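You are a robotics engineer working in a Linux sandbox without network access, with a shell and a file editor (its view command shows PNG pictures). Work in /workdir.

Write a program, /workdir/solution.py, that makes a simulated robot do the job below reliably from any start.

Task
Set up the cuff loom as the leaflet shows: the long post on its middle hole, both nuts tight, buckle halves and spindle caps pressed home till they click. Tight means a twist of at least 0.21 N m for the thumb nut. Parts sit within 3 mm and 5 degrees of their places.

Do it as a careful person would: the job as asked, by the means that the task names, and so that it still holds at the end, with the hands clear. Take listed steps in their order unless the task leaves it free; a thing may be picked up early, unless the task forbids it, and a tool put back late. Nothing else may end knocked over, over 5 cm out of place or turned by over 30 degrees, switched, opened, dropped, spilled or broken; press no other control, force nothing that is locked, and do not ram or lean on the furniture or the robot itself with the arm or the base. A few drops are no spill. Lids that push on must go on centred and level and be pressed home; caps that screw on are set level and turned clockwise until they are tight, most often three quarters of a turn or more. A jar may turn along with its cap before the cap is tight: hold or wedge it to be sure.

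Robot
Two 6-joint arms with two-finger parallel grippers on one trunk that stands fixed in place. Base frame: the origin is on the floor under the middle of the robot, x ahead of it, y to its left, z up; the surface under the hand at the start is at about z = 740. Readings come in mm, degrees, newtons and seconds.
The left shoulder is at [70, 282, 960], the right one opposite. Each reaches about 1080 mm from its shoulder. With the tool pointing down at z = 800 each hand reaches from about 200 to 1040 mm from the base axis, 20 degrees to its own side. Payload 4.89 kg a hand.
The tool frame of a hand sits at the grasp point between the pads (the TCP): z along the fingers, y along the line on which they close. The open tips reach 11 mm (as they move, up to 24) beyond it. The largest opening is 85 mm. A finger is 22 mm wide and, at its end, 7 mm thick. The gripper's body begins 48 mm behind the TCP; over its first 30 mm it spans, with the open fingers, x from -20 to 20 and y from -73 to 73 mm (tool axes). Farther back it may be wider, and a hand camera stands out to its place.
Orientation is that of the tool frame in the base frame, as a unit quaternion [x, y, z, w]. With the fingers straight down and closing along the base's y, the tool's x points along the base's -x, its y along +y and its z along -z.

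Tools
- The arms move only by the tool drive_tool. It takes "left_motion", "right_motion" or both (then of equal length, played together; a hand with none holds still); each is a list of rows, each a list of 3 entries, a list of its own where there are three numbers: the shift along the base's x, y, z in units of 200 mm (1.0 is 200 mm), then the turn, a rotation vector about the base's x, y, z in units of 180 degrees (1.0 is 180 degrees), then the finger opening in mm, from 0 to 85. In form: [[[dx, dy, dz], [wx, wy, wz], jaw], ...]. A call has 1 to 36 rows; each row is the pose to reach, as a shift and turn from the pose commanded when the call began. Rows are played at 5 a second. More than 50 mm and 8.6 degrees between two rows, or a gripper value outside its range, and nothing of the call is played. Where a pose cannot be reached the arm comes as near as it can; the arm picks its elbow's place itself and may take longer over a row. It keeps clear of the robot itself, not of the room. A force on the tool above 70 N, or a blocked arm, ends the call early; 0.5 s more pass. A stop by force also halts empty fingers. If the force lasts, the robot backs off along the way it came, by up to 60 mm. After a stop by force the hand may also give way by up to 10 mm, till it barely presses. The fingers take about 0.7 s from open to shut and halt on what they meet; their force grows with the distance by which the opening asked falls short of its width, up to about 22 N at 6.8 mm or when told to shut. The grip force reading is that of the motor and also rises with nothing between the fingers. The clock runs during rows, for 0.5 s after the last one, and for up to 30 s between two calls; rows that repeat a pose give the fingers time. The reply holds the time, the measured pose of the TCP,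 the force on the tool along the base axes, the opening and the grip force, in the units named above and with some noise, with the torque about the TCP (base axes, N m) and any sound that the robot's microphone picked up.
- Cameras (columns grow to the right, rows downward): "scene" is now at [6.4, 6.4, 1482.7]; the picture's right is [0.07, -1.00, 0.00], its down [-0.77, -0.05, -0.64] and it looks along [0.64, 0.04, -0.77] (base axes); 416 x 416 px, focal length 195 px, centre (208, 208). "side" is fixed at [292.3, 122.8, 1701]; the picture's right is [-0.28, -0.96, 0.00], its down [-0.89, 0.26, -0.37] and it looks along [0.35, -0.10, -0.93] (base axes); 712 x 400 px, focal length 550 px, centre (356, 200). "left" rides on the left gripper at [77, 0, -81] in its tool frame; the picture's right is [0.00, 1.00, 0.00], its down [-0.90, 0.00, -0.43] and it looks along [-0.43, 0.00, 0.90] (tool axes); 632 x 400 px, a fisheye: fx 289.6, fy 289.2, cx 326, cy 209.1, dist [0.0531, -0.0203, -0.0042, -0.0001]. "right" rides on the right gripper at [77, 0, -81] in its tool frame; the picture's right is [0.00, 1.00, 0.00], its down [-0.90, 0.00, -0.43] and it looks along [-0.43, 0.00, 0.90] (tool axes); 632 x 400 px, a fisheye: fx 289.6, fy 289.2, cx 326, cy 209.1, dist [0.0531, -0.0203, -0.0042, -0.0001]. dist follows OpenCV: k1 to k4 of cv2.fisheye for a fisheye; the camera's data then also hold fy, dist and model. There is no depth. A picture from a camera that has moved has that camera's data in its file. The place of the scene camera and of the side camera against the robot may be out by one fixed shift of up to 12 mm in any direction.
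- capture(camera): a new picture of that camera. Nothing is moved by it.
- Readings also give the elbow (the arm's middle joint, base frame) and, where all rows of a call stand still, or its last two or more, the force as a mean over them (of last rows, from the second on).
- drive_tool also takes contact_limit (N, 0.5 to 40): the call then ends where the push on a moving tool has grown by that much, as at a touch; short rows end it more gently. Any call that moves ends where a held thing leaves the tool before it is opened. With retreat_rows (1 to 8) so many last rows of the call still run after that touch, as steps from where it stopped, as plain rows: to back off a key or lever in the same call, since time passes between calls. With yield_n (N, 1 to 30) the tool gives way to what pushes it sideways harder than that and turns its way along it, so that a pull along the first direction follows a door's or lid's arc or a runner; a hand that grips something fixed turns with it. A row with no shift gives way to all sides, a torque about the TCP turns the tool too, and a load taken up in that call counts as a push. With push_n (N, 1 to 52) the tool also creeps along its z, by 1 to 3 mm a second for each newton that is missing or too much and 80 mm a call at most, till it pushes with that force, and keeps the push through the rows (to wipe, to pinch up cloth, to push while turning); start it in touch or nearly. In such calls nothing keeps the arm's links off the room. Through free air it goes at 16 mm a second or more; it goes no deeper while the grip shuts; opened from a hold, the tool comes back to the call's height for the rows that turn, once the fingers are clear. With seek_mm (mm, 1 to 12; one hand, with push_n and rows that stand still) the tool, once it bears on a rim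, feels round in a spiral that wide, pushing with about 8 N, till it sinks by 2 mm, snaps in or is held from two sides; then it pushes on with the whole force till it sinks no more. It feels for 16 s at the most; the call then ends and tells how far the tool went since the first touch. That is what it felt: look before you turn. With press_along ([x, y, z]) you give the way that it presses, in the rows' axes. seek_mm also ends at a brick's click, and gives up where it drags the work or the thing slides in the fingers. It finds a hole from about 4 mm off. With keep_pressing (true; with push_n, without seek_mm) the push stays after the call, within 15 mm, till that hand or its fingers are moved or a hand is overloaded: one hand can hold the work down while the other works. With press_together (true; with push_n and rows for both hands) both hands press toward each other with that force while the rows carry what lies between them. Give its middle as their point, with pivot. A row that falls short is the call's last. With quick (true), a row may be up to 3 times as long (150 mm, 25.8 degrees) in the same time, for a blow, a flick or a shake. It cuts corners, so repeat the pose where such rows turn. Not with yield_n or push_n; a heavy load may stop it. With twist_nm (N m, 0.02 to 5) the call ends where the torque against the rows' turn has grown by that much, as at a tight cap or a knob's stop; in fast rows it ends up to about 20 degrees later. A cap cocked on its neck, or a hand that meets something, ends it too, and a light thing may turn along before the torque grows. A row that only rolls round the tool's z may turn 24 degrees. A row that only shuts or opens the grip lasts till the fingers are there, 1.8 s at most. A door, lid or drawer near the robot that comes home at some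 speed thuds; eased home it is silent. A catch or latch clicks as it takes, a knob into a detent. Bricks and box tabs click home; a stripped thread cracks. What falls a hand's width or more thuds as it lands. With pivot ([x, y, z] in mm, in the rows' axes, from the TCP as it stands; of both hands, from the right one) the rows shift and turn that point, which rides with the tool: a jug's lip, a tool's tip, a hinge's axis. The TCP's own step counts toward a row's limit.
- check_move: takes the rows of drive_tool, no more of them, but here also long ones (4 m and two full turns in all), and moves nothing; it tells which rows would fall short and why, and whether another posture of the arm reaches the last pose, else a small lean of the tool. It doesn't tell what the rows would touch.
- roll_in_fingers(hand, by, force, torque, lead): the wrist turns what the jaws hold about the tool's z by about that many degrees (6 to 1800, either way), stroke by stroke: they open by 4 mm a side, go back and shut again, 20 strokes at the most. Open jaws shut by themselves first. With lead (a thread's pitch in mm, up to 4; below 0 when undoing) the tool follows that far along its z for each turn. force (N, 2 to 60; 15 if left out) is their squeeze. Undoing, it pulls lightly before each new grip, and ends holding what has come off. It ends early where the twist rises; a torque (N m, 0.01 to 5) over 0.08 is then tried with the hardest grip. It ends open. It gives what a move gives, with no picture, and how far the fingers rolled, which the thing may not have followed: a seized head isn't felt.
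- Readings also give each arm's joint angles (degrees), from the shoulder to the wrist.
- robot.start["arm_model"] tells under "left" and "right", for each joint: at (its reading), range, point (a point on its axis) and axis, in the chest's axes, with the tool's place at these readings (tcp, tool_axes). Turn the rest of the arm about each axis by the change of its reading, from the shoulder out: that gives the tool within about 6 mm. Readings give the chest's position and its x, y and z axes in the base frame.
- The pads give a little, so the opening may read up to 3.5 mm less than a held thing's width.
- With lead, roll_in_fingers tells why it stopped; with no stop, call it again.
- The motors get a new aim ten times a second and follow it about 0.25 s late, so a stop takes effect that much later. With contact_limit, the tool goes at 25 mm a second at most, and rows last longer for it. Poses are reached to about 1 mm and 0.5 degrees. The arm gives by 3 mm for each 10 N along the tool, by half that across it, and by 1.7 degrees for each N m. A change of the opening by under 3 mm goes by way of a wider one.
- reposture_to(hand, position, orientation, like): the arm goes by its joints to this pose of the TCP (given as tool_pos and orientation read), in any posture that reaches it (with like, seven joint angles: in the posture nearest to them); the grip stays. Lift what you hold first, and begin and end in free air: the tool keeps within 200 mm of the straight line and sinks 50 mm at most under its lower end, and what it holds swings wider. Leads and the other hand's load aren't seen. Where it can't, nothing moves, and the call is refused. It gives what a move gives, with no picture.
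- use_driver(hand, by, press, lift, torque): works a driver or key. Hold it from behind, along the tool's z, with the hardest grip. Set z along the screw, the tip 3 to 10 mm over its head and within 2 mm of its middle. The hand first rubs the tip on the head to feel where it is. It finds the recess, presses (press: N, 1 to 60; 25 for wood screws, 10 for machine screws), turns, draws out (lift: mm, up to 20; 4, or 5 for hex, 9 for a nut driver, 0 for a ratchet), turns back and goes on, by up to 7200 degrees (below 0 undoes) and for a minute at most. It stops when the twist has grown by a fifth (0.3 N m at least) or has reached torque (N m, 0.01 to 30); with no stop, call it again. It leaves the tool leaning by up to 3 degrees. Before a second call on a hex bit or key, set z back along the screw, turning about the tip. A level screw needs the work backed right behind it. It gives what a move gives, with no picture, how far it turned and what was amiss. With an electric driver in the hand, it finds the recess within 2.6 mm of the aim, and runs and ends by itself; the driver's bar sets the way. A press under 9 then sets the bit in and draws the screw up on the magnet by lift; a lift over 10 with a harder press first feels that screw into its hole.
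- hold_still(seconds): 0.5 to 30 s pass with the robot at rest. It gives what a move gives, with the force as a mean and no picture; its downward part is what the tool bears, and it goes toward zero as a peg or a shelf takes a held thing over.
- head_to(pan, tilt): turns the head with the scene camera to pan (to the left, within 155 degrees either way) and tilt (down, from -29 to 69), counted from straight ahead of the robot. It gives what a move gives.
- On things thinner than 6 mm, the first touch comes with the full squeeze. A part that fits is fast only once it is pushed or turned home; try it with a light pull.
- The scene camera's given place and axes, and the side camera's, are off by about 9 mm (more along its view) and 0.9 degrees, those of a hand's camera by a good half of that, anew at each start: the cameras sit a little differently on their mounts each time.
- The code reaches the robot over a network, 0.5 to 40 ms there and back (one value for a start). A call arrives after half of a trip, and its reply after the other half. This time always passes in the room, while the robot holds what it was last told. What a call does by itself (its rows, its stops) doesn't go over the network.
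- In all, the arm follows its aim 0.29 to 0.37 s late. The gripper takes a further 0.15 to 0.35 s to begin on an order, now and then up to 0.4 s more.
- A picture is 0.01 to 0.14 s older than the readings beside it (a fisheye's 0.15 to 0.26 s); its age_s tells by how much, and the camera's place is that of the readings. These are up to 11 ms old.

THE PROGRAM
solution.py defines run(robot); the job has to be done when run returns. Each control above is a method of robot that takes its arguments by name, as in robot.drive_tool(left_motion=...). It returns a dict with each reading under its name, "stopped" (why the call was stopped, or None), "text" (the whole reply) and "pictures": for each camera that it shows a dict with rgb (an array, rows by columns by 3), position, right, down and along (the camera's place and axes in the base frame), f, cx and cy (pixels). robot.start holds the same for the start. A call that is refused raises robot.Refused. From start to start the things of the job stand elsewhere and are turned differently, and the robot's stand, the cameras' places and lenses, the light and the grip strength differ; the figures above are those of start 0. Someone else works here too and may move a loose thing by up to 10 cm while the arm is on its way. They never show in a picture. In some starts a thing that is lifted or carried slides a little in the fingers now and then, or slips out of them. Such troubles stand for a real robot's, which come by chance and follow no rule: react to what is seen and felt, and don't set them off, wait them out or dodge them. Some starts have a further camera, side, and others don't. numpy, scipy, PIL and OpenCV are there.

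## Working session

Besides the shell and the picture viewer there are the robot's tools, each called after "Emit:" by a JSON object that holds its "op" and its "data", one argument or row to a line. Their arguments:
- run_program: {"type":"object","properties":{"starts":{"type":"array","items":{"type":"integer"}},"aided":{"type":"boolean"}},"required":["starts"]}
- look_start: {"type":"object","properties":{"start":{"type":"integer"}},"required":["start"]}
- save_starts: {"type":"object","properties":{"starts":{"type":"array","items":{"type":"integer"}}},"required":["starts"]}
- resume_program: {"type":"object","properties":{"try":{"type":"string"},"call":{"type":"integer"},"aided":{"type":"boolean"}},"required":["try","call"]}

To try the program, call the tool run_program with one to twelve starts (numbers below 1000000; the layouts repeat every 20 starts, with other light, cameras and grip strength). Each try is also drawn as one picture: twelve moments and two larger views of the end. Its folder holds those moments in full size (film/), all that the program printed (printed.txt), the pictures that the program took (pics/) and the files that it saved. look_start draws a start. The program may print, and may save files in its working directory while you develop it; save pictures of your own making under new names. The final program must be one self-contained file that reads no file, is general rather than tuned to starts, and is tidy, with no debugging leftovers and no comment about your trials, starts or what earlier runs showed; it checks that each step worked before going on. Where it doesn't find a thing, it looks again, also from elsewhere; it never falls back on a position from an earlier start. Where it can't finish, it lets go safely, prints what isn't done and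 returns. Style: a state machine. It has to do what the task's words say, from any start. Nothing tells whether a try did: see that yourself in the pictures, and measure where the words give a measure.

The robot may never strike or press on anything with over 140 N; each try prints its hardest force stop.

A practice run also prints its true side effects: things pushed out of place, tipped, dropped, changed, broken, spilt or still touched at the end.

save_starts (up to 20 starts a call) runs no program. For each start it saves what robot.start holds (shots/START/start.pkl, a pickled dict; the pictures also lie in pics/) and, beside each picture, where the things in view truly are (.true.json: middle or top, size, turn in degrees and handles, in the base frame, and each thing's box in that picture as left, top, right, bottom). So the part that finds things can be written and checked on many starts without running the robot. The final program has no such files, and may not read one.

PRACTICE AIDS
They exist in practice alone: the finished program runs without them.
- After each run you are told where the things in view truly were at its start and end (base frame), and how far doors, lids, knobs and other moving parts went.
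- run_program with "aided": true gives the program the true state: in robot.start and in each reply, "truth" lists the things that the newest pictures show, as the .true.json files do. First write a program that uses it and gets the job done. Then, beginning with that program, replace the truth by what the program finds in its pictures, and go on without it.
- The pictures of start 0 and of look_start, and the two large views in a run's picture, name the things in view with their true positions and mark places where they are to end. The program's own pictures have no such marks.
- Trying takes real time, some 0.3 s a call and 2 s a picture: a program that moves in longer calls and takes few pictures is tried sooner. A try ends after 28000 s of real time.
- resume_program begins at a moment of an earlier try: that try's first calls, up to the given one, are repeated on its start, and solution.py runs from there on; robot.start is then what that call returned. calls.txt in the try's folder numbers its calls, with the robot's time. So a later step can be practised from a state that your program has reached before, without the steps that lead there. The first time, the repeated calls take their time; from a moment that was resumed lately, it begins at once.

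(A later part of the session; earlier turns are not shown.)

View /workdir/runs/031_start166/film.png

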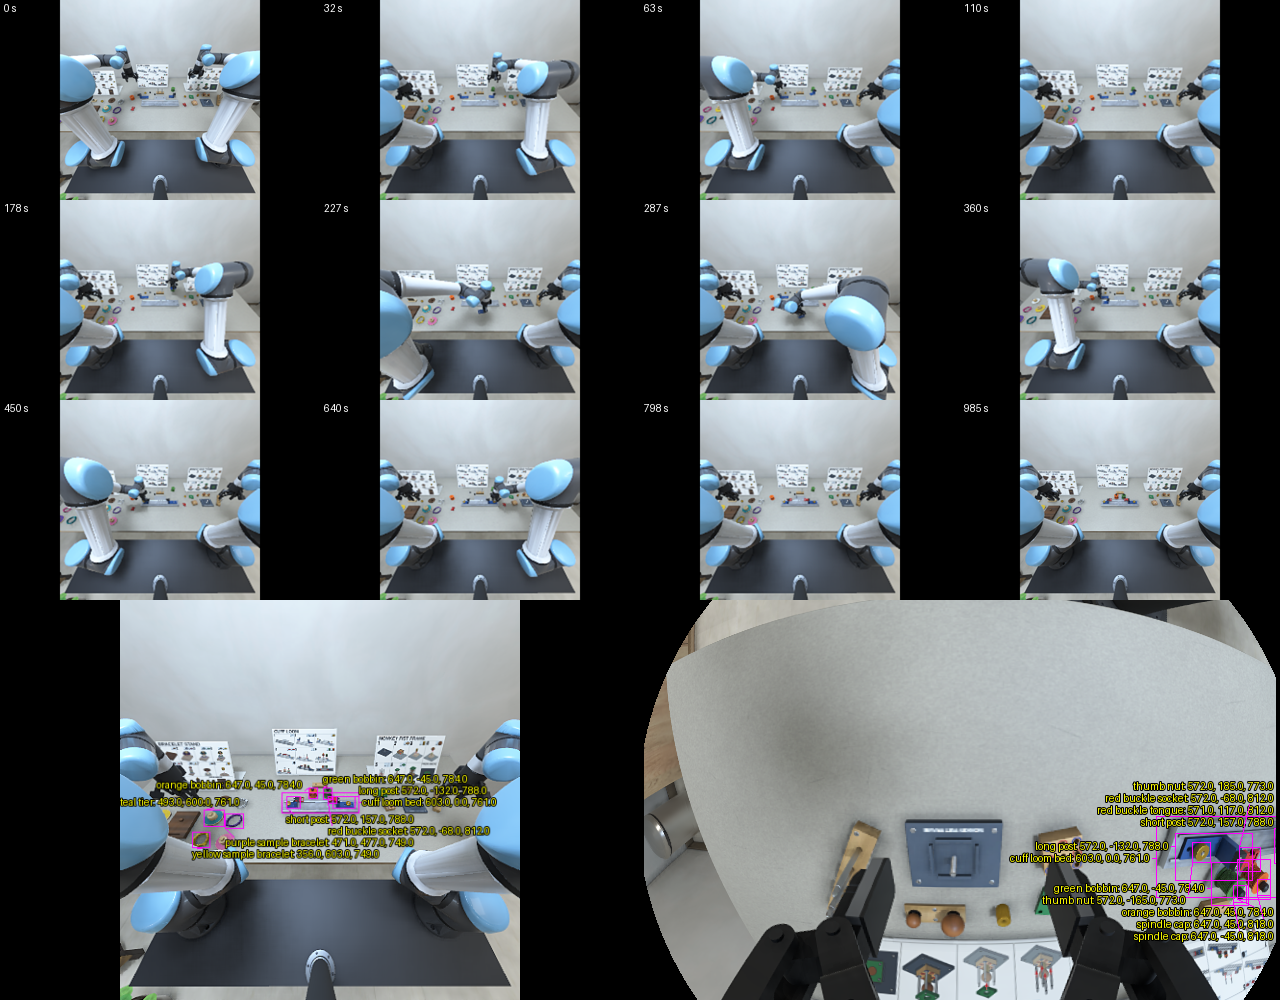

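```bash
cd /workdir && sed -n 1,500p solution.py
```

```text
"""Sets up the cuff loom: posts, thumb nuts, buckle halves, spindles, bobbins and caps.

Things are found by colour in the hand cameras' pictures and measured by fitting the edges of
their shapes. A state machine takes the leaflet's steps in order, checks each and repeats what
didn't work. Lengths are in mm, angles in degrees, forces in N.
"""
from functools import cached_property, lru_cache
from itertools import product

import cv2
import numpy as np
from scipy.spatial.transform import Rotation


# ----------------------------------------------------------------------------- poses

UP = np.array([0.0, 0.0, 1.0])


def unit(v):
    v = np.asarray(v, float)
    return v / np.maximum(np.linalg.norm(v, axis=-1, keepdims=True), 1e-12)


def wrap(angle, period=360.0):
    return (angle + period / 2) % period - period / 2


def turn(vector):
    """Rotation matrix of a rotation vector in degrees."""
    return cv2.Rodrigues(np.radians(np.asarray(vector, float)))[0]


def turn_vector(matrix):
    return Rotation.from_matrix(matrix).as_rotvec(degrees=True)


def heading(vector):
    return float(np.degrees(np.arctan2(vector[1], vector[0])))


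def aligned(axis):
    """The attitude with its z along an axis and its y level."""
    return turn([0, 0, heading(axis)]) @ turn([0, np.degrees(np.arccos(np.clip(axis[2], -1, 1))), 0])


def distance(a, b):
    return float(np.linalg.norm(np.subtract(a, b)))


def cheapest(options):
    """The option with the lowest first entry."""
    return min(options, key=lambda option: option[0])


def best_first(options):
    return sorted(options, key=lambda option: -option[0])


class Pose:
    """A rigid frame: rotation R and origin p."""

    def __init__(self, R=None, p=(0, 0, 0)):
        self.R = np.eye(3) if R is None else np.array(R, float)
        self.p = np.array(p, float)

    @staticmethod
    def flat(x, y, z, yaw=0.0):
        return Pose(turn([0, 0, yaw]), (x, y, z))

    def __matmul__(self, other):
        return Pose(self.R @ other.R, self.R @ other.p + self.p)

    def __call__(self, points):
        return np.asarray(points, float) @ self.R.T + self.p

    def inv(self):
        return Pose(self.R.T, -self.R.T @ self.p)

    def shifted(self, shift):
        return Pose(self.R, self.p + shift)

    def at_height(self, z):
        return Pose(self.R, (*self.p[:2], z))

    def turned(self, vector, point):
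        """This frame turned about a point."""
        return Pose(turn(vector), point) @ self.shifted(-point)

    @property
    def yaw(self):
        return heading(self.R[:, 0])

    @property
    def tilt(self):
        return float(np.degrees(np.arccos(np.clip(self.R[2, 2], -1, 1))))


def pointing_down(point, yaw):
    """The tool pose with the fingers straight down and its x (the camera's side) toward yaw."""
    return Pose(turn([0, 0, yaw]) @ np.diag([1.0, -1.0, -1.0]), point)


def facing(tool):
    """The yaw that a tool would have without its lean."""
    return heading(tool.R[:, 1]) + 90


class Unknown:
    """A pose that a fit may move, by about `spread` along and about the axes of `frame`."""

    def __init__(self, pose, spread, frame=None):
        self.pose, self.frame = pose, frame or Pose(p=pose.p)
        self.local, self.spread = self.frame.inv() @ pose, np.array(spread, float)
        self.free, self.values = np.flatnonzero(self.spread), np.zeros(6)

    def moved(self, step):
        values = self.values + step
        return self.frame @ Pose(turn(values[3:]), values[:3]) @ self.local

    def move(self, step):
        self.pose, self.values = self.moved(step), self.values + step


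# ----------------------------------------------------------------------------- shapes

# For each material, the mix of red, green and blue in which it stands out from grey things.
CONTRAST = {
    "red": (1.0, -0.5, -0.5), "blue": (-0.9, -0.15, 0.45), "brass": (0.5, 0.5, -1.0),
    "orange": (0.9, 0.0, -0.9), "green": (-0.3, 1.0, -0.7), "wood": (1.0, 0.0, -1.0),
    "black": (-0.33, -0.33, -0.33), "metal": (0.0, 0.0, 0.0),
}
MATERIALS = list(CONTRAST)
MIX = np.array([CONTRAST[m] for m in MATERIALS] + [(0.0, 0.0, 0.0)])
METAL = MATERIALS.index("metal")


def circle(x, y, z, radius, sides=24):
    a = np.arange(sides) * 2 * np.pi / sides
    return np.c_[x + radius * np.cos(a), y + radius * np.sin(a), np.full(sides, z)]


class Shape:
    """A thing made of convex solids, with points along its edges and the faces beside them."""

    def __init__(self, spacing=2.0, rounding=0.0):
        self.spacing, self.rounding = spacing, rounding
        self.solids = []
        self.samples = []

    def solid(self, lower, upper, material, smooth=False, edges=True):
        """The convex solid between two rings of corners."""
        lower, upper = np.array(lower, float), np.array(upper, float)
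        middle = (lower.mean(0) + upper.mean(0)) / 2
        lower_next, upper_next = np.roll(lower, -1, 0), np.roll(upper, -1, 0)
        normals = [np.cross(upper_next - lower, upper - lower_next)]
        for ring in (lower, upper):
            normals.append(np.cross(ring - ring[0], np.roll(ring, -1, 0) - ring[0]).sum(0)[None])
        normals = unit(np.vstack(normals))
        anchors = np.vstack([lower, lower[:1], upper[:1]])
        normals *= np.sign(((anchors - middle) * normals).sum(1))[:, None]
        self.solids.append((normals, (normals * anchors).sum(1), MATERIALS.index(material),
                            np.vstack([lower, upper])))
        for i in range(len(lower) if edges else 0):
            self.edge(lower[i], lower_next[i], normals[i], normals[-2], material)
            self.edge(upper[i], upper_next[i], normals[i], normals[-1], material)
            self.edge(lower[i], upper[i], normals[i], normals[(i - 1) % len(lower)], material, smooth)
        return self

    def edge(self, a, b, face, other_face, material, smooth=False, hole=False):
        count = max(1, int(np.linalg.norm(b - a) / self.spacing + 0.123))
        for t in (np.arange(count) + 0.5) / count:
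            self.samples.append([*(a + t * (b - a)), *unit(b - a), *face, *other_face,
                                 MATERIALS.index(material), smooth, hole])

    def box(self, x0, x1, y0, y1, z0, z1, material, edges=True):
        corners = [(x0, y0), (x1, y0), (x1, y1), (x0, y1)]
        return self.solid([(*c, z0) for c in corners], [(*c, z1) for c in corners], material,
                          edges=edges)

    def wedge(self, back, front, material):
        """A taper along x between two rectangles, each (x, y0, y1, z0, z1)."""
        rings = [[(x, y0, z0), (x, y1, z0), (x, y1, z1), (x, y0, z1)]
                 for x, y0, y1, z0, z1 in (back, front)]
        return self.solid(*rings, material)

    def round(self, x, y, z0, z1, radius, material, top_radius=None, sides=24, edges=True):
        grow = 2 / (1 + np.cos(np.pi / sides))
        return self.solid(circle(x, y, z0, radius * grow, sides),
                          circle(x, y, z1, (top_radius or radius) * grow, sides),
                          material, smooth=True, edges=edges)

    def hole(self, x, y, z, radius, material, side=1.0):
        """The rim of a hole in a level face."""
        rim = circle(x, y, z, radius * 1.009, 24)
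        for a, b in zip(rim, np.roll(rim, -1, 0)):
            self.edge(a, b, side * UP, unit(np.array([x, y, z]) - (a + b) / 2), material, hole=True)
        return self

    def done(self):
        table = np.array(self.samples, float).reshape(-1, 15)
        self.points, self.tangents = table[:, 0:3], table[:, 3:6]
        self.faces = table[:, 6:12].reshape(-1, 2, 3)
        self.material = table[:, 12].astype(int)
        self.smooth, self.is_hole = table[:, 13] > 0, table[:, 14] > 0
        self.corners = np.vstack([s[3] for s in self.solids])
        self.starts = np.cumsum([0] + [len(s[3]) for s in self.solids])
        self.middles = np.array([s[3].mean(0) for s in self.solids])
        self.radii = np.array([np.linalg.norm(s[3] - s[3].mean(0), axis=1).max() for s in self.solids])
        self.middle = (self.corners.min(0) + self.corners.max(0)) / 2
        self.radius = np.linalg.norm(self.corners - self.middle, axis=1).max()
        return self

    def rounded(self, index, rays):
        """Where these points of the outline show along these rays, the edges being rounded."""
        faces, side = self.faces[index], unit(np.cross(rays, self.tangents[index]))
        inward = faces.sum(1) / (1 + faces.prod(1).sum(1))[:, None]
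        side *= np.sign((side * inward).sum(1))[:, None]
        outline = (np.einsum("nfk,nk->nf", faces, rays).prod(1) < 0) & ~self.is_hole[index]
        return self.points[index] + self.rounding * (side - inward) * outline[:, None]

    def in_the_way(self, eye, point, material):
        """The solids that may hide a point of some material, or be taken for it."""
        return [i for i, (normals, offsets, own, _) in enumerate(self.solids)
                if own == material or not ((normals @ eye > offsets) & (normals @ point > offsets)).any()]

    def depth(self, points):
        """How far the deepest of some points lies inside the shape; below 0 if all are outside."""
        return max((offsets - points @ normals.T).min(1).max() for normals, offsets, _, _ in self.solids)

    def cast(self, origin, rays):
        """How far each ray goes till it meets the shape, and the material there (-1: none)."""
        depth, material = np.full(len(rays), np.inf), np.full(len(rays), -1)
        toward = self.middles - origin
        close = (toward ** 2).sum(1)[:, None] - (toward @ rays.T) ** 2 <= self.radii[:, None] ** 2
        for i in np.flatnonzero(close.any(1)):
            (normals, offsets, own, _), index = self.solids[i], np.flatnonzero(close[i])
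            slope = normals @ rays[index].T + 1e-12
            t = (offsets - normals @ origin)[:, None] / slope
            enter, leave = np.where(slope < 0, t, -np.inf).max(0), np.where(slope > 0, t, np.inf).min(0)
            hit = (enter < leave) & (enter > 0) & (enter < depth[index])
            depth[index[hit]], material[index[hit]] = enter[hit], own
        return depth, material


# ----------------------------------------------------------------------------- the kit

BED_TOP, STUD_TOP, FOOT, BUCKLE_BASE, BUCKLE = 18.0, 42.0, 8.0, 48.5, 12.6
STUDS = {"short": -185.0, "long": 165.0}
TAB_HOLES = {"orange": (-45.0, 75.0), "green": (45.0, 75.0)}


def bed_shape():
    """The origin is under the long plate's middle; x runs to the long post, y to the tab."""
    shape = Shape(5.0).box(-219.5, 219.5, -41.8, 41.8, 0, 17.7, "metal")
    shape.box(-69.9, 69.9, 41.8, 104.9, 0, 17.7, "metal")
    for side in (1, -1):
        shape.box(-215, 215, side * 21, side * 25, 17.7, 21.8, "metal")
    shape.spacing = 1.5
    for x, y in TAB_HOLES.values():
        shape.hole(x, y, BED_TOP, 4.2, "metal")
    for x in STUDS.values():
        shape.round(x, 0, BED_TOP, STUD_TOP, 3.7, "metal", sides=16)
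    return shape.done()


def add_prongs(shape, x, z, material):
    low, high, tip = z - 3.6, z + 3.6, (z - 2.05, z + 2.05)
    shape.box(x, x + 20, -2.4, 2.4, low, high, material)
    shape.wedge((x + 20, -2.4, 2.4, low, high), (x + 24.3, -1.35, 1.35, *tip), material)
    for side in (1, -1):
        shape.box(x, x + 10.5, side * 9.7, side * 12.6, low, high, material)
        shape.box(x + 10.5, x + 15.5, side * 9.7, side * 13.8, low, high, material)
        shape.wedge((x + 15.5, side * 9.7, side * 13.8, low, high),
                    (x + 23.4, side * 8.1, side * 10.3, *tip), material)
    return shape


def add_socket(shape, x, z, material):
    top = z + BUCKLE
    shape.box(x - 8.4, x, -16.85, 16.85, z, top, material)
    shape.box(x - 31.7, x - 26.2, -16.85, 16.85, z, top, material)
    shape.box(x - 26.2, x - 8.4, -11.65, 11.65, z + 0.4, z + 2, material)
    return shape.box(x - 26.2, x - 8.4, -11.65, 11.65, top - 2, top - 0.4, material)


def add_loop(shape, x):
    for side in (1, -1):
        shape.box(x - 9.6, x, side * 13.3, side * 16.7, 3.3, 9.5, "red")
    return shape.box(x - 13.8, x - 9.6, -16.7, 16.7, 3.3, 9.5, "red")


def post_shape(foot_length, holes):
    """The origin is under the tower's middle; x is the way that the buckle faces."""
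    shape = Shape(1.5, 1.1).box(-foot_length, 8.5, -20, 20, 0, FOOT, "blue")
    shape.box(-8.5, 8.5, -20, 20, FOOT, BUCKLE_BASE, "blue")
    for x in holes:
        shape.hole(x, 0, FOOT, 4.7, "blue")
    return shape


def long_post_shape():
    shape = post_shape(96.3, (-44.2, -64.3, -84.4))
    shape.box(-9.3, 10.3, -16.7, 16.7, BUCKLE_BASE, BUCKLE_BASE + BUCKLE, "black")
    return add_prongs(shape, 10.3, BUCKLE_BASE + BUCKLE / 2, "black").done()


def short_post_shape():
    return add_socket(post_shape(55.95, (-44.0,)), 22.7, BUCKLE_BASE, "black").done()


def tongue_shape():
    shape = Shape(1.5, 0.7).box(-11.4, 0, -16.6, 16.6, 0, BUCKLE, "red")
    return add_loop(add_prongs(shape, 0, BUCKLE / 2, "red"), -11.4).done()


def socket_shape():
    return add_loop(add_socket(Shape(1.5, 0.7), 0, 0, "red"), -31.5).done()


def nut_shape():
    shape = Shape(1.5, 0.7).round(0, 0, 5, 15, 14.6, "brass").round(0, 0, 0, 5, 7.7, "brass")
    shape.hole(0, 0, 15, 4.2, "brass").hole(0, 0, 0, 4.2, "brass", -1)
    return shape.hole(0, 0, 0, 7.7, "brass", -1).done()


def spindle_shape():
    shape = Shape(1.5).round(0, 0, 0, 14, 4, "metal", sides=16).round(0, 0, 14, 18, 9, "metal")
    shape.round(0, 0, 18, 73.8, 3.9, "metal", sides=16)
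    return shape.round(0, 0, 73.8, 75, 3.9, "metal", 2.8, sides=16).done()


def bobbin_shape(colour):
    shape = Shape(2.0, 0.6).round(0, 0, 3.2, 40.8, 22.4, colour)
    shape.round(0, 0, 0, 3.2, 26, colour, sides=48).round(0, 0, 40.8, 44, 26, colour, sides=48)
    return shape.hole(0, 0, 44, 4.45, colour).hole(0, 0, 0, 4.45, colour, -1).done()


def cap_shape():
    shape = Shape(1.5, 0.4).round(0, 0, 0, 13.5, 9.85, "black")
    return shape.round(0, 0, 13.5, 17.8, 9.85, "black", 6.1).done()


def block_shape():
    """The wooden block in which the spindles are kept."""
    return Shape(2.0).box(-49.7, 49.7, -19.7, 19.7, 0, 15.7, "wood").done()


# ----------------------------------------------------------------------------- the hand

def tip_reach(opening):
    """How far the finger tips stand beyond the TCP."""
    return float(np.sqrt(57.49 ** 2 - (opening / 2 - 5.7) ** 2) - 33.0)


def gripper_shape(opening):
    """Rough bodies of both fingers in the tool frame, to know what they hide."""
    shape, tip = Shape(), tip_reach(opening)
    for side in (1, -1):
        for half, inner, outer, back, front in ((11.8, -0.6, 8.5, -38, 0), (9, 7, 14.5, -45, -2),
                                                (20.5, -2, 16, -80, -35), (15, 12, 36, -80, -41),
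                                                (15, 30, 50, -90, -55)):
            shape.box(-half, half, side * (opening / 2 + inner), side * (opening / 2 + outer),
                      tip + back, tip + front, "black", edges=False)
    return shape.box(-21, 21, -40, 40, -80, -38, "black", edges=False).done()


@lru_cache(maxsize=None)
def hand_points(width, opening, swept=True):
    """Points all over the hand as it opens round a width, with the room it sweeps in closing."""
    tip, half, points = tip_reach(width), opening / 2, []
    for box in ((-11, 11, width / 2 if swept else half, half + 8, tip - 38, tip),
                (-11, 11, half, half + 14.5, tip - 38, tip - 12),
                (-20, 20, half, min(half + 36, 73), tip - 55, tip - 35),
                (-20, 20, 0, min(half + 50, 73), -80, tip - 55),
                (-45, 45, 0, 45, -200, -78), (40, 105, 0, 30, -110, -64)):
        low, high = np.array(box[::2]), np.array(box[1::2])
        spacing = 5 if high[2] > tip - 20 else 10
        steps = [np.linspace(a, b, int((b - a) / spacing) + 2) for a, b in zip(low, high)]
        grid = np.array(list(product(*steps)))
        points.append(grid[((grid == low) | (grid == high)).any(1)])
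    return np.vstack([np.vstack(points) * (1, side, 1) for side in (1, -1)])


# ----------------------------------------------------------------------------- parts and holds

class Hold:
    """A way to grip a part: the tool's pose in the part's frame, and the width between the pads.

    With a `direct` hold the part can be mounted; with any other it has to be set down first.
    """

    def __init__(self, grasp, width, spare=16.0, penalty=0.0, direct=True, shrink=5.0):
        self.grasp, self.width, self.opening, self.narrowest = grasp, width, width + spare, width - shrink
        self.penalty, self.direct = penalty, direct


class Kind:
    """A sort of part.

    Upright, it is gripped across its y: `grip` is its width there and the x and z of the finger
    tips. Lying otherwise it is taken by one of the `pinches`: (point, yaw of the tool, width).
    """

    def __init__(self, name, shape, material, size, grip=(0, 0, 0), pinches=(), is_round=False,
                 reversible=False):
        self.name, self.shape, self.material, self.size = name, shape, material, size
        self.pinches, self.is_round, self.reversible = pinches, is_round, reversible
        self.turns = [Pose.flat(0, 0, 0, yaw) for yaw in range(0, 360, 10 if is_round else 360)]
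        width, x, z = grip
        self.holds = [Hold(pointing_down((x, 0, z + tip_reach(width)), yaw), width, penalty=penalty)
                      for yaw, penalty in ((180, 0), (0, 3))[:1 if is_round else 2]]

    def pinch_frames(self, pose):
        """Ways to set the pads on a part that lies so: (frame, width, shrinkage, tilt left after setting down).

        Besides its pinches, a short round part may be grabbed from any side; it then settles between the pads.
        """
        for spin, (point, yaw, width), lean in product(self.turns, self.pinches, range(-180, 180, 5)):
            for side in (0,) if self.is_round else (0, 180):
                frame = spin @ pointing_down(point, yaw + side) @ Pose(turn([0, lean, 0]))
                yield frame, width, 5, max(0, lean - 55, -33 - lean) + abs(lean) / 8
        for yaw, lean in product(range(0, 360, 10), (-20, 0, 20, 40)) if self.is_round and self is not SPINDLE else ():
            frame = pose.inv() @ pointing_down(pose(self.shape.middle), yaw) @ Pose(turn([0, lean, 0]))
            across = frame.inv()(self.shape.corners)[:, 1]
            width = round(np.ptp(across))
            yield frame @ Pose(p=(0, across.min() + width / 2, 0)), width, width / 2, pose.tilt + 30

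    def odd_holds(self, pose):
        """Holds with a leaning tool for a part that lies so, the best first."""
        holds = []
        for frame, width, shrink, tilt_left in self.pinch_frames(pose):
            tool = pose @ frame
            if abs(tool.R[2, 1]) < 0.45 and tool.tilt > 119:
                penalty = tilt_left / 2 + 10 * abs(tool.R[2, 1]) + ((180 - tool.tilt) / 30) ** 2
                for across, beyond, spare in product((0, -4, 4, -7.5, 7.5), (9, 5.5, 3), (16, 8)):
                    slight = (across / 5) ** 2 + 12 / beyond + 16 / spare
                    holds.append(Hold(frame @ Pose(p=(across, 0, beyond - tip_reach(width))), width, spare,
                                      penalty + slight, self is SPINDLE, shrink))
        return sorted(holds, key=lambda hold: hold.penalty)

    def plainest(self, pose):
        """Of the poses in which a part is the same, the most upright, with a round one's y level."""
        middle = self.shape.middle
        if self.reversible and pose.tilt > 90:
            pose = pose @ Pose().turned([180, 0, 0], middle)
        if self.is_round:
            pose = Pose(aligned(pose.R[:, 2]), pose.p)
        return pose


class Thing:
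    def __init__(self, kind, pose):
        self.kind, self.pose = kind, pose

    @property
    def middle(self):
        return self.pose(self.kind.shape.middle)

    @property
    def corners(self):
        return self.pose(self.kind.shape.corners)

    @property
    def body(self):
        return self.kind.shape, self.pose


BED = Kind("bed", bed_shape(), "metal", 220)
POST_PINCHES = [((0, 0, 28), 0, 40), ((0, 0, 14), 0, 40), ((0, 9, 26), 90, 17), ((0, -9, 26), 90, 17)]
SHORT_POST = Kind("short post", short_post_shape(), "blue", 50, (40, 0, 19.3),
                  [*POST_PINCHES, ((-30, 0, 4), 0, 40)])
LONG_POST = Kind("long post", long_post_shape(), "blue", 62, (40, 0, 19.3),
                 [*POST_PINCHES, ((-40, 0, 4), 0, 40)])
TONGUE = Kind("buckle tongue", tongue_shape(), "red", 33, (34, -15.5, 2),
              [((-8, 0, 6.3), 0, 34), ((-0.5, 0, 6.3), 90, 49)], reversible=True)
SOCKET = Kind("buckle socket", socket_shape(), "red", 36, (34, -31, 2),
              [((-31, 0, 6.3), 0, 34), ((-5, 0, 6.3), 0, 34), ((-22.6, 0, 6.3), 90, 45.5)], reversible=True)
NUT = Kind("thumb nut", nut_shape(), "brass", 27, (29.5, 0, 7), [((0, 0, z), 0, 29.5) for z in (10, 8.5)],
           is_round=True)
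HUB = Shape(1.5).round(0, 0, 0, 5, 7.7, "brass", edges=False).hole(0, 0, 0, 7.7, "brass", -1).done()
BORE = Shape(1.5).round(0, 0, 5, 15, 14.6, "brass", edges=False).hole(0, 0, 15, 4.2, "brass").done()
SPINDLE = Kind("spindle", spindle_shape(), "metal", 26, (8, 0, 53),
               [((0, 0, z), 0, 8) for z in (36, 48, 60)], is_round=True)
ORANGE, GREEN = (Kind(f"{colour} bobbin", bobbin_shape(colour), colour, 54, (52, 0, 30), [((0, 0, 22), 0, 45)],
                      is_round=True, reversible=True) for colour in ("orange", "green"))
CAP = Kind("spindle cap", cap_shape(), "black", 20, (20, 0, 4), [((0, 0, 8), 0, 20)], is_round=True)
BLOCK = Kind("spindle block", block_shape(), "wood", 62)
IN_BLOCK = [Pose(p=(x, 0, 4)) for x in (-26, 26)]


# ----------------------------------------------------------------------------- pictures

# The nominal place of a hand's camera in the tool frame, and by how much it may be off.
MOUNT = Pose(turn([0, -25.42, 0]) @ turn([0, 0, 90]), (77.0, 0.0, -81.0))
MOUNT_SPREAD = (4, 4, 6, 0.6, 0.6, 0.6)

# Lowest hue, highest hue and least saturation of each coloured material.
TINTS = {"red": (-25, 7, 0.33), "orange": (7, 27, 0.42), "wood": (22, 43, 0.25),
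         "brass": (36, 66, 0.42), "green": (85, 140, 0.18), "blue": (200, 240, 0.40)}
```

```bash
cd /workdir && sed -n 500,1000p solution.py
```

```text
         "brass": (36, 66, 0.42), "green": (85, 140, 0.18), "blue": (200, 240, 0.40)}
# The share of that saturation which is left at each brightness.
GLARE = np.interp(np.arange(256), (150, 215, 250), (1, 0.8, 0.33))


def disc(radius):
    return cv2.getStructuringElement(cv2.MORPH_ELLIPSE, (2 * radius + 1,) * 2)


def morphed(mask, operation, radius):
    return cv2.morphologyEx(mask.astype(np.uint8), operation, disc(radius)) > 0


class View:
    """One picture of a hand camera. `mount` is that camera's place on the tool, an Unknown."""

    def __init__(self, picture, tool, opening, mount):
        self.rgb = np.asarray(picture["rgb"])
        self.tool, self.mount = tool, mount
        self.focal = np.array([picture["f"], picture.get("fy", picture["f"])], float)
        self.centre = np.array([picture["cx"], picture["cy"]], float)
        self.dist = np.array(picture["dist"], float)
        self.gripper = (gripper_shape(opening), tool)
        self.colour = self.balanced()
        self.known_masks = {}

    def balanced(self):
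        """The picture scaled so that the grey of the table has no tint and a value of 160."""
        image = self.rgb.astype(np.float32)
        pixels = image[::4, ::4].reshape(-1, 3)
        light = pixels.mean(1)
        grey = pixels[(light > 70) & (light < 235) & (np.ptp(pixels, axis=1) < 0.25 * light)]
        if len(grey) < 100:
            return image
        tint = np.median(grey / grey.mean(1, keepdims=True), axis=0)
        return image * (160.0 / np.median(grey.mean(1)) / tint).astype(np.float32)

    @property
    def camera(self):
        return self.tool @ self.mount.pose

    def bend(self, angle):
        square, k = angle * angle, self.dist
        return 1 + square * (k[0] + square * (k[1] + square * (k[2] + square * k[3])))

    def pixels(self, local):
        """Pixels of points given in the camera's frame."""
        across = np.maximum(np.hypot(local[..., 0], local[..., 1]), 1e-9)
        angle = np.minimum(np.arctan2(across, local[..., 2]), 1.5)
        scale = angle * self.bend(angle) / across
        return local[..., :2] * scale[..., None] * self.focal + self.centre

    def project(self, points):
        return self.pixels(self.camera.inv()(points))

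    def rays(self, pixels):
        """Directions in the base frame along which pixels look."""
        flat = (np.asarray(pixels, float) - self.centre) / self.focal
        across = np.maximum(np.linalg.norm(flat, axis=-1), 1e-9)
        angle = across
        for _ in range(5):
            angle = across / self.bend(angle)
        local = np.concatenate([flat * (np.sin(angle) / across)[..., None],
                                np.cos(angle)[..., None]], -1)
        return local @ self.camera.R.T

    def on_level(self, pixels, z):
        rays, origin = self.rays(pixels), self.camera.p
        return origin + rays * ((z - origin[2]) / np.minimum(rays[..., 2], -1e-3))[..., None]

    def inside(self, pixels, margin=3):
        rows, columns = self.rgb.shape[:2]
        return ((pixels[..., 0] > margin) & (pixels[..., 0] < columns - 1 - margin)
                & (pixels[..., 1] > margin) & (pixels[..., 1] < rows - 1 - margin)
                & (np.linalg.norm((pixels - self.centre) / self.focal, axis=-1) < 1.04))

    def sample(self, image, pixels, interpolation=cv2.INTER_LINEAR):
        pixels = pixels.astype(np.float32)
        return cv2.remap(image, pixels[..., 0], pixels[..., 1], interpolation)

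    def cast(self, shape, pose, rays):
        return shape.cast(pose.inv()(self.camera.p), rays @ pose.R)

    def first_met(self, bodies, rays):
        """How far each ray goes till it meets one of the bodies, and the material there."""
        depth, material = np.full(len(rays), np.inf), np.full(len(rays), -1)
        for body in bodies:
            its_depth, its_material = self.cast(*body, rays)
            depth, material = np.minimum(depth, its_depth), np.where(its_depth < depth, its_material, material)
        return depth, material

    @cached_property
    def clear(self):
        """The pixels that the hand doesn't hide."""
        rows, columns = self.rgb.shape[:2]
        grid = np.stack(np.meshgrid(np.arange(1.5, columns, 4), np.arange(1.5, rows, 4)), -1)
        open_ = self.cast(*self.gripper, self.rays(grid).reshape(-1, 3))[1] < 0
        clear = (self.inside(grid) & open_.reshape(grid.shape[:2])).astype(np.float32)
        return cv2.resize(clear, (columns, rows)) > 0.8

    def masks(self, name):
        """The pixels of a material, of the bare "table" or of "rough" places, by one or more measures."""
        if name not in self.known_masks:
            self.known_masks[name] = np.array(self.coloured(name)) & self.clear
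        return self.known_masks[name]

    def coloured(self, name):
        hue, saturation, value = cv2.split(cv2.cvtColor(self.colour, cv2.COLOR_RGB2HSV))
        if name in ("table", "rough"):
            rough = cv2.morphologyEx(cv2.blur(value, (2, 2)), cv2.MORPH_GRADIENT, np.ones((3, 3))) >= 16
            return [rough if name == "rough" else ~rough & (saturation < 0.12) & (value > 85) & (value < 205)]
        if name == "black":  # How dark it looks depends on shade and glare.
            small = np.where(self.clear, value.clip(125, 500), 160)[::4, ::4] / 2
            around = 2.0 * cv2.resize(cv2.medianBlur(small.astype(np.uint8), 41), value.shape[::-1])
            bluish = cv2.blur(self.colour[..., 2] - self.colour[..., 0], (3, 3)).clip(None, 12)
            light = (value - 2 * bluish) / around
            return [(light < most) & (saturation < 0.4) for most in (0.22, 0.3, 0.4, 0.52, 0.66)]
        low, high, least = TINTS[name]
        found = ((hue - low) % 360 < high - low) & (saturation > least * GLARE[self.rgb.max(2)]) & (value > 35)
        if name == "brass":  # It mirrors what is round it, and the lamps.
            found |= (hue > 26) & (hue < high) & (saturation > 0.3) & morphed(found, cv2.MORPH_DILATE, 5)
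            found |= (self.rgb.min(2) > 215) & morphed(found, cv2.MORPH_CLOSE, 12)
        if name == "blue":  # Upright faces are dull in the shade, and take on their neighbours' tints.
            dull = (hue > low) & (hue < 260) & (saturation > 0.22) & (value > 15)
            found |= dull & morphed(found, cv2.MORPH_DILATE, 15)
        return [found]

    def draw(self, image, corner, shape, pose, solids, shades):
        """Paints solids of a shape, the farthest first, into a window of the picture."""
        corners = np.round((self.project(pose(shape.corners)) - corner) * 8).astype(np.int32)
        depth = np.linalg.norm(pose(shape.middles) - self.camera.p, axis=1)
        for i in sorted(solids, key=lambda i: -depth[i]):
            outline = cv2.convexHull(corners[shape.starts[i]:shape.starts[i + 1]])
            cv2.fillConvexPoly(image, outline, shades[i], shift=3)

    def overlap(self, kind, pose, others=()):
        """How well a part at a pose covers its colour's patch.

        Gives the pixels in both, the pixels in either, and the pixel shift that would centre it.
        """
        shape, material, eye = kind.shape, MATERIALS.index(kind.material), self.camera.p
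        middle, outline = pose(shape.middle), self.project(pose(shape.corners))
        margin = int(2 + 8 * self.focal[0] / distance(middle, eye))
        low = np.maximum(outline.min(0).astype(int) - margin, 0)
        high = np.minimum(outline.max(0).astype(int) + margin, self.rgb.shape[1::-1])
        if (high - low < 3).any():
            return 0, 0, np.zeros(2)
        image, window = np.zeros((high - low)[::-1], np.uint8), np.s_[low[1]:high[1], low[0]:high[0]]
        shades = [1 if solid[2] == material else 2 for solid in shape.solids]
        self.draw(image, low, shape, pose, range(len(shades)), shades)
        whole = (image == 1).sum()
        for other, place in others:
            solids = other.in_the_way(*place.inv()([eye, middle]), material)
            if solids:
                self.draw(image, low, other, place, solids, [2] * len(other.solids))
        clear = self.clear[window] & (image != 2)
        model = (image == 1) & clear
        if model.sum() <= 0.3 * whole:
            return 0, 0, np.zeros(2)
        around = cv2.dilate(model.astype(np.uint8), np.ones((2 * margin + 1,) * 2)) > 0
        patch = max((mask[window] & clear & around for mask in self.masks(kind.material)),
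                    key=lambda patch: (model & patch).sum() / (model | patch).sum())
        shift = np.argwhere(patch).mean(0) - np.argwhere(model).mean(0) if patch.any() else np.zeros(2)
        return int((model & patch).sum()), int((model | patch).sum()), shift[::-1]


# ----------------------------------------------------------------------------- edge fitting

class Edges:
    """The edges of a shape that a view should show, and where the picture has them."""

    def __init__(self, view, shape, pose, reach, others=()):
        self.view = view
        pixels = view.project(pose(shape.points))
        eye = pose.inv()(view.camera.p)
        depth = np.linalg.norm(shape.points - eye, axis=1)
        rays = (shape.points - eye) / depth[:, None]
        shown = np.einsum("nfk,nk->nf", shape.faces, rays) < 0
        outline = shown[:, 0] != shown[:, 1]
        crease = shown.all(1) & ~shape.smooth & (shape.material == METAL)
        index = np.flatnonzero(np.where(shape.is_hole, shown[:, 0], outline | crease) & view.inside(pixels))
        index = index[shape.cast(eye, rays[index])[0] > depth[index] - 0.25]

        along = view.project(pose(shape.points[index] + 0.1 * shape.tangents[index])) - pixels[index]
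        normal = unit(along)[:, ::-1] * (1, -1)
        outward = view.project(pose(shape.points[index] + 0.1 * shape.faces[index].sum(1)))
        normal *= np.where(((outward - pixels[index]) * normal).sum(1) < 0, -1, 1)[:, None]
        keep, materials = np.linalg.norm(along, axis=1) > 0.03, []
        for step, beyond in ((-1.5, 0), (2.0, 30)):
            beside = view.rays(pixels[index] + step * normal)
            own_depth, own = view.cast(shape, pose, beside)
            other_depth, other = view.first_met(others, beside)
            materials.append(np.where(other_depth < own_depth, other, own))
            keep &= other_depth > depth[index] - 3
            keep &= view.cast(*view.gripper, beside)[0] > depth[index] + beyond
        (inner, outer), own = materials, shape.material[index]
        plain = shape.is_hole[index] | ((own == METAL) & ((outer == METAL) | (outer < 0)))
        keep &= plain | ((inner == own) & (outer != own))

        self.points, self.normal = shape.rounded(index[keep], rays[index[keep]]), normal[keep]
        self.search(view.project(pose(self.points)), (MIX[own] - MIX[outer])[keep], plain[keep], reach)

    def search(self, pixels, mix, plain, reach):
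        """Looks across each edge for the steepest change of the right kind."""
        self.found, self.weight = pixels, np.zeros(len(pixels))
        if not len(pixels):
            return
        steps = np.arange(-np.ceil(reach) - 1.5, np.ceil(reach) + 1.6, 0.5)
        line = pixels[:, None] + steps[None, :, None] * self.normal[:, None]
        beside = 0.8 * self.normal[:, None, ::-1] * (1, -1)
        profile = sum(self.view.sample(self.view.colour, line + k * beside, cv2.INTER_CUBIC)
                      for k in (-1, 0, 1)) / 3
        change = (profile[:, :-4] + profile[:, 1:-3] - profile[:, 3:-1] - profile[:, 4:]) / 2
        steep = np.where(plain[:, None], np.linalg.norm(change, axis=2) / 1.7,
                         np.einsum("nsc,nc->ns", change, mix))
        steps = steps[2:-2]
        peak = (steep[:, 1:-1] >= steep[:, :-2]) & (steep[:, 1:-1] > steep[:, 2:])
        merit = peak * np.maximum(steep[:, 1:-1], 0) * np.exp(-(steps[1:-1] / reach) ** 2)
        best, rows = merit.argmax(1) + 1, np.arange(len(pixels))
        before, top, after = (steep[rows, best + k] for k in (-1, 0, 1))
        offset = steps[best] + 0.25 * (before - after) / np.minimum(before - 2 * top + after, -1e-6)
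        good = (merit.max(1) > 0) & (top > 4)
        self.found = pixels + np.where(good, offset, 0)[:, None] * self.normal
        self.weight = np.where(good, np.minimum(top / 20, 1), 0)

    def misses(self, pose, mount):
        """Pixels by which the edges of the shape at this pose miss those found."""
        local = ((self.view.tool @ mount).inv() @ pose)(self.points)
        return ((self.view.pixels(local) - self.found) * self.normal).sum(1)


def solve(sightings, unknowns, reach):
    """Moves the unknowns (things' poses, cameras' mounts) so that edges meet those found.

    `sightings` pairs Edges with the Unknown of their thing. Gives the share of edges that meet.
    """
    columns = [(unknown, i) for unknown in unknowns for i in unknown.free]
    weight = np.concatenate([edges.weight for edges, _ in sightings])
    if (weight > 0).sum() < 8:
        return 0.0
    miss, slopes = [], []
    for edges, thing in sightings:
        mount = edges.view.mount
        miss.append(edges.misses(thing.pose, mount.pose))
        slopes.append(np.zeros((len(edges.weight), len(columns))))
        for k, (unknown, i) in enumerate(columns):
            if unknown in (thing, mount):
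                poses = [u.moved(0.01 * np.eye(6)[i]) if u is unknown else u.pose for u in (thing, mount)]
                slopes[-1][:, k] = (edges.misses(*poses) - miss[-1]) * 100
    miss, slopes = np.concatenate(miss), np.vstack(slopes)
    prior = np.array([2.0 / unknown.spread[i] ** 2 for unknown, i in columns])
    values, step = np.array([unknown.values[i] for unknown, i in columns]), np.zeros(len(columns))
    for soft in np.array([1, 0.7, 0.5, 0.35, 0.25, 0.25]) * reach:
        weighted = slopes.T * weight / (1 + ((miss + slopes @ step) / soft) ** 2)
        step = -np.linalg.solve(weighted @ slopes + np.diag(prior), weighted @ miss + prior * values)
    for (unknown, i), amount in zip(columns, step):
        unknown.move(amount * np.eye(6)[i])
    return float(np.mean((np.abs(miss + slopes @ step) < 1.0) & (weight > 0)))


def fit(views, shape, pose, spread, reaches=(4, 2, 2), frame=None, others=()):
    """Moves a shape till its edges lie on the pictures'. Gives the pose and the share that do."""
    thing, share = Unknown(pose, spread, frame), 0.0
    for reach in reaches:
        share = solve([(Edges(view, shape, thing.pose, reach, others), thing) for view in views],
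                      [thing], reach)
    return thing.pose, share


# ----------------------------------------------------------------------------- finding things

TABLE = 740.0
AREA = np.array([[200.0, -620.0], [1060.0, 620.0]])
LIGHT_AND_TINT = np.float32([[1 / 3, -2], [1 / 3, 0], [1 / 3, 2]])
# How far a fit may shift and turn a part, and the attitudes (rotation vectors) in which one may rest.
ON_TABLE, ANYHOW = (10, 10, 0, 0, 0, 10), (5, 5, 5, 6, 6, 6)
RESTS = ((0, 0, 0), (0, 180, 0), (0, 35, 0), (0, -35, 0), (0, 80, 0), (0, -140, 0), (90, 0, 0), (-90, 0, 0))


def near(bodies, point, reach):
    return [(shape, pose) for shape, pose in bodies
            if distance(pose(shape.middle), point) < reach + shape.radius]


def showing(views, point, reach=600.0):
    """The views that have a point in their frame, not too far off, the nearest first."""
    views = sorted(views, key=lambda view: distance(point, view.camera.p))
    return [view for view in views if view.inside(view.project(point)) and distance(point, view.camera.p) < reach]


def likeness(views, kind, pose, others=()):
    """The share of overlap between a part and its colour's patches, over all views."""
    both, either = np.array([view.overlap(kind, pose, others)[:2] for view in views]).T
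    if not either.any():
        return 0.0
    return float(np.average(both / np.maximum(either, 1), weights=np.sqrt(either)))


def patches(views, kind, others):
    """Where unknown things of a part's colour and about its size may lie, as (spot, view)."""
    found = []
    for view, mask in ((view, mask) for view in views for mask in view.masks(kind.material)):
        mask = cv2.morphologyEx(mask.astype(np.uint8), cv2.MORPH_CLOSE, np.ones((3, 3)))
        _, _, stats, middles = cv2.connectedComponentsWithStats(mask)
        spots = view.on_level(middles, TABLE + 10)
        depth = np.linalg.norm(spots - view.camera.p, axis=1)
        width = np.sqrt(stats[:, 4]) * depth / view.focal[0]
        keep = ((stats[:, 4] > 25) & (width > 0.35 * kind.size) & (width < 1.9 * kind.size)
                & (spots[:, :2] > AREA[0]).all(1) & (spots[:, :2] < AREA[1]).all(1)
                & (view.first_met(others, view.rays(middles))[1] != MATERIALS.index(kind.material)))
        found += [(-depth[i], spots[i], view) for i in np.flatnonzero(keep)]
    return [(spot, view) for _, spot, view in best_first(found)]


def centred(views, kind, pose, others=(), level=True):
    """Shifts a part onto its colour's patches, on its level or freely."""
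    for _ in range(2):
        middle = pose(kind.shape.middle)
        stiffness, pull = np.diag([1e-3, 1e-3, 1e6 if level else 0.02]), np.zeros(3)
        for view in views:
            ray = view.rays(view.project(middle) + view.overlap(kind, pose, others)[2])
            across = np.eye(3) - np.outer(ray, ray)
            stiffness, pull = stiffness + across, pull + across @ (view.camera.p - middle)
        pose = pose.shifted(np.linalg.solve(stiffness, pull))
    return pose


def settle(views, kind, pose, others=(), spread=ON_TABLE, reaches=(4, 2, 2), frame=None):
    """Fits a part that lies about at a pose. Gives its merit (0 to 1) and its pose."""
    frame, others = frame or Pose(p=pose(kind.shape.middle)), near(others, pose.p, 150)
    pose, share = fit(views, kind.shape, pose, spread, reaches, frame, others)
    if kind.material == "metal":
        return share, pose
    if kind is NUT:  # Only its hub tells which way up it is, and only its bore that it isn't a knob.
        hub, bore = (np.concatenate([[unseen], *(Edges(view, rim, pose, 1, others).weight for view in views)]).mean()
                     for rim, unseen in ((HUB, 0), (BORE, 1)))
        share += 0.6 * max(0.0, hub - 0.2) - 1.2 * max(0.0, 0.75 - bore) * (pose.tilt < 20)
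    return 0.7 * likeness(views, kind, pose, others) + 0.3 * share, pose


def guesses(views, kind, point, rests, others, level):
    """The ways in which a part may lie with its middle near a point, as (likeness, pose)."""
    found = []
    for rest in rests:
        for yaw in range(0, 360, 360 if kind.is_round and rest[1] % 180 == rest[0] else 15):
            attitude = turn(yaw * UP) @ turn(rest)
            pose = centred(views, kind, Pose(attitude, point - attitude @ kind.shape.middle), others, level)
            found.append((likeness(views, kind, pose, others), pose))
    return best_first(found)


def standing(views, kinds, others=(), calibrated=True, rests=RESTS[:1]):
    """Where the views may show parts of one colour upright on the table, as (merit, thing).

    Once the cameras are calibrated, all views that have the place in frame must agree on its pose,
    and what only one of them shows counts for less.
    """
    found = []
    for spot, view in patches(views, kinds[0], others):
        claims = [merit for merit, thing in found if distance(thing.middle, spot) < thing.kind.size]
        if max(claims, default=0) > 0.8 or len(claims) > 8 * len(kinds):
            continue
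        around, seeing = near(others, spot, 150), showing(views, spot)[:6] or [view]
        for kind in kinds:
            point = view.on_level(view.project(spot), TABLE + kind.shape.middle[2])
            for alike, pose in guesses([view], kind, point, rests, around, level=True)[:3]:
                if alike < 0.45:
                    break
                merit, pose = settle([view], kind, pose, around)
                if not calibrated:
                    merit = (merit + np.mean([likeness([other], kind, centred([other], kind, pose)) or 0.5
                                              for other in seeing])) / 2
                elif merit > 0.45:
                    for _ in range(3 if merit > 0.55 else 1):
                        merit, pose = settle(seeing, kind, centred(seeing, kind, pose, around), around)
                    merit -= 0.12 * (sum(likeness([other], kind, pose, around) > 0.5 for other in seeing) < 2)
                found.append((merit, Thing(kind, kind.plainest(pose))))
    return ranked(found)


def in_space(views, kind, spot, view, others):
    """The point on a view's ray to a spot at which most views show a part's colour, if they do."""
    ray = unit(spot - view.camera.p)
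    far = min(view.first_met(others, ray[None])[0][0], (TABLE - view.camera.p[2]) / ray[2])
    points = view.camera.p + (far - np.arange(8, 90, 3))[:, None] * ray
    shares = []
    for other in views:
        blur = kind.size / 6 * other.focal[0] / distance(spot, other.camera.p)
        colour, clear = (other.sample(cv2.GaussianBlur(mask.astype(np.float32), (0, 0), blur),
                                      other.project(points[None]))[0]
                         for mask in (other.masks(kind.material).mean(0), other.clear))
        shares.append(colour + 0.4 * (1 - clear))
    score = np.mean(shares, axis=0) - (points[:, 2] - TABLE) / 1000
    return points[score.argmax()] if score.max() > 0.35 else None


def climb(views, kind, pose, others):
    """Turns a part step by step so that it covers its colour's patches better."""
    alike = likeness(views, kind, pose, others)
    for angle in (16, 16, 8, 8, 4, 4):
        for axis in np.vstack([np.eye(3), -np.eye(3)]):
            turned = centred(views, kind, pose.turned(angle * axis, pose(kind.shape.middle)), others, level=False)
            alike, pose = best_first([(alike, pose), (likeness(views, kind, turned, others), turned)])[0]
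    return pose


def resting(views, kind, pose, others, relief):
    """A part slid along the line of sight of its best view till it rests on something."""
    view = max(views, key=lambda view: likeness([view], kind, centred([view], kind, pose, others), others))
    for _ in range(2):
        pose = centred([view], kind, pose, others)
        ray = pose(kind.shape.middle) - view.camera.p
        pose = pose.shifted(-ray / ray[2] * relief.gaps(pose(kind.shape.points))[0])
    return pose


def tumbled(views, kind, others, doubt):
    """Where the views may show a part in any attitude and on top of anything, as (merit, thing)."""
    places, found, relief = [], [], Relief(others)
    for spot, view in patches(views, kind, others):
        seeing = showing(views, spot)[:3]
        point = in_space(seeing, kind, spot, view, others) if len(seeing) > 1 else None
        if point is not None and all(distance(point, other) > 0.6 * kind.size for _, other, _ in places):
            alike, pose = guesses(seeing, kind, point, RESTS[:1], near(others, point, 100), level=False)[0]
            places.append((alike - doubt(Thing(kind, pose)), point, seeing))
    for _, point, seeing in best_first(places)[:3]:
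        around, starts = near(others, point, 100), []
        for alike, pose in guesses(seeing, kind, point, RESTS, around, level=False):
            pose = kind.plainest(pose)
            if alike > 0.4 and all(distance(pose.R, other.R) > 0.6 for other in starts):
                starts.append(pose)
        for start in ([climb(seeing, kind, pose, around) for pose in starts[:6]] + starts * kind.is_round
                      + [resting(seeing, kind, pose, around, relief) for pose in starts[:12]]):
            merit, pose = settle(seeing, kind, start, around, ANYHOW, (5, 3, 2, 2))
            found.append((merit - 0.03, Thing(kind, kind.plainest(pose))))
    return found


def ranked(found):
    """The best of each group of candidates that claim the same place, best first."""
    best = []
    for merit, thing in best_first(found):
        if all(distance(thing.middle, other.middle) > 0.4 * (thing.kind.size + other.kind.size)
               for _, other in best):
            best.append((merit, thing))
    return best


def edge_map(views, low, high, z, step, faint=20.0):
    """The directions of the edges that the views show on a level, as doubled-angle vectors."""
    x, y = np.meshgrid(*(np.arange(low[k], high[k], step / 2) for k in (0, 1)))
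    grid = np.stack([x, y, np.full_like(x, z)], -1)
    total, count = np.zeros(x.shape, np.complex64), np.zeros(x.shape, np.float32)
    for view in views:
        pixels = view.project(grid)
        image = cv2.GaussianBlur(view.sample(view.colour, pixels), (0, 0), 0.8) @ LIGHT_AND_TINT
        slope = (cv2.Sobel(image, -1, 1, 0) + 1j * cv2.Sobel(image, -1, 0, 1)) / 8
        seen = cv2.erode(view.sample(view.clear.astype(np.float32), pixels), np.ones((5, 5)))
        seen *= (350 / np.linalg.norm(grid - view.camera.p, axis=2)) ** 3
        total += seen * (slope ** 2).sum(2) / ((np.abs(slope) ** 2).sum(2) + faint)
        count += seen
    total /= count + 0.2
    return cv2.GaussianBlur(np.dstack([total.real, total.imag]), (0, 0), 2.0)[::2, ::2].copy()


def match_outline(edges, low, step, points, tangents, yaws):
    """Slides an outline over an edge map. Gives its best place for each yaw, best first."""
    half, best = int(np.linalg.norm(points[:, :2], axis=1).max() / step) + 2, []
    edges = cv2.copyMakeBorder(edges, half, half, half, half, cv2.BORDER_CONSTANT)
    for yaw in yaws:
        frame = Pose.flat(0, 0, 0, yaw)
        cells = np.round(frame(points)[:, :2] / step).astype(int) + half
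        along = frame(tangents)
        across = -(along[:, 0] + 1j * along[:, 1]) ** 2
        outline = np.zeros((2 * half + 1, 2 * half + 1, 2), np.float32)
        outline[cells[:, 1], cells[:, 0]] = np.c_[across.real, across.imag]
        _, score, _, cell = cv2.minMaxLoc(cv2.matchTemplate(edges, outline, cv2.TM_CCORR))
        best.append((score / np.linalg.norm(outline, axis=2).sum(),
                     Pose.flat(*(low + step * np.array(cell)), TABLE, yaw)))
    return best_first(best)


def bed_in(views, others, step=3.0):
    """The bed's pose and the share of its edges that the views bear out."""
    bed = BED.shape
    top = (np.abs(bed.points[:, 2] - BED_TOP) < 5) & (bed.faces[:, :, 2].max(1) > 0.9) & ~bed.is_hole
    top &= np.hypot(np.abs(bed.points[:, 0] + 10) - 175, bed.points[:, 1]) > 6
    edges = edge_map(views, *AREA, TABLE + BED_TOP, step)
    pose = match_outline(edges, AREA[0], step, bed.points[top], bed.tangents[top], range(0, 360, 2))[0][1]
    fits = [fit(views, bed, pose @ Pose.flat(0, 0, 0, flip), ON_TABLE, (5, 3, 2), others=others)
            for flip in (0, 180)]
    return max(fits, key=lambda entry: entry[1])


def calibrate(views, things):
    """Finds how the cameras sit on the hands, from things that stood still for all the views."""
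    unknowns = {thing: Unknown(thing.pose, (20, 20, 0, 0, 0, 0 if thing.kind.is_round else 20))
                for thing in things}
    pairs, sightings = [], []
    for thing in things:
        for view in showing(views, thing.middle, 520):
```

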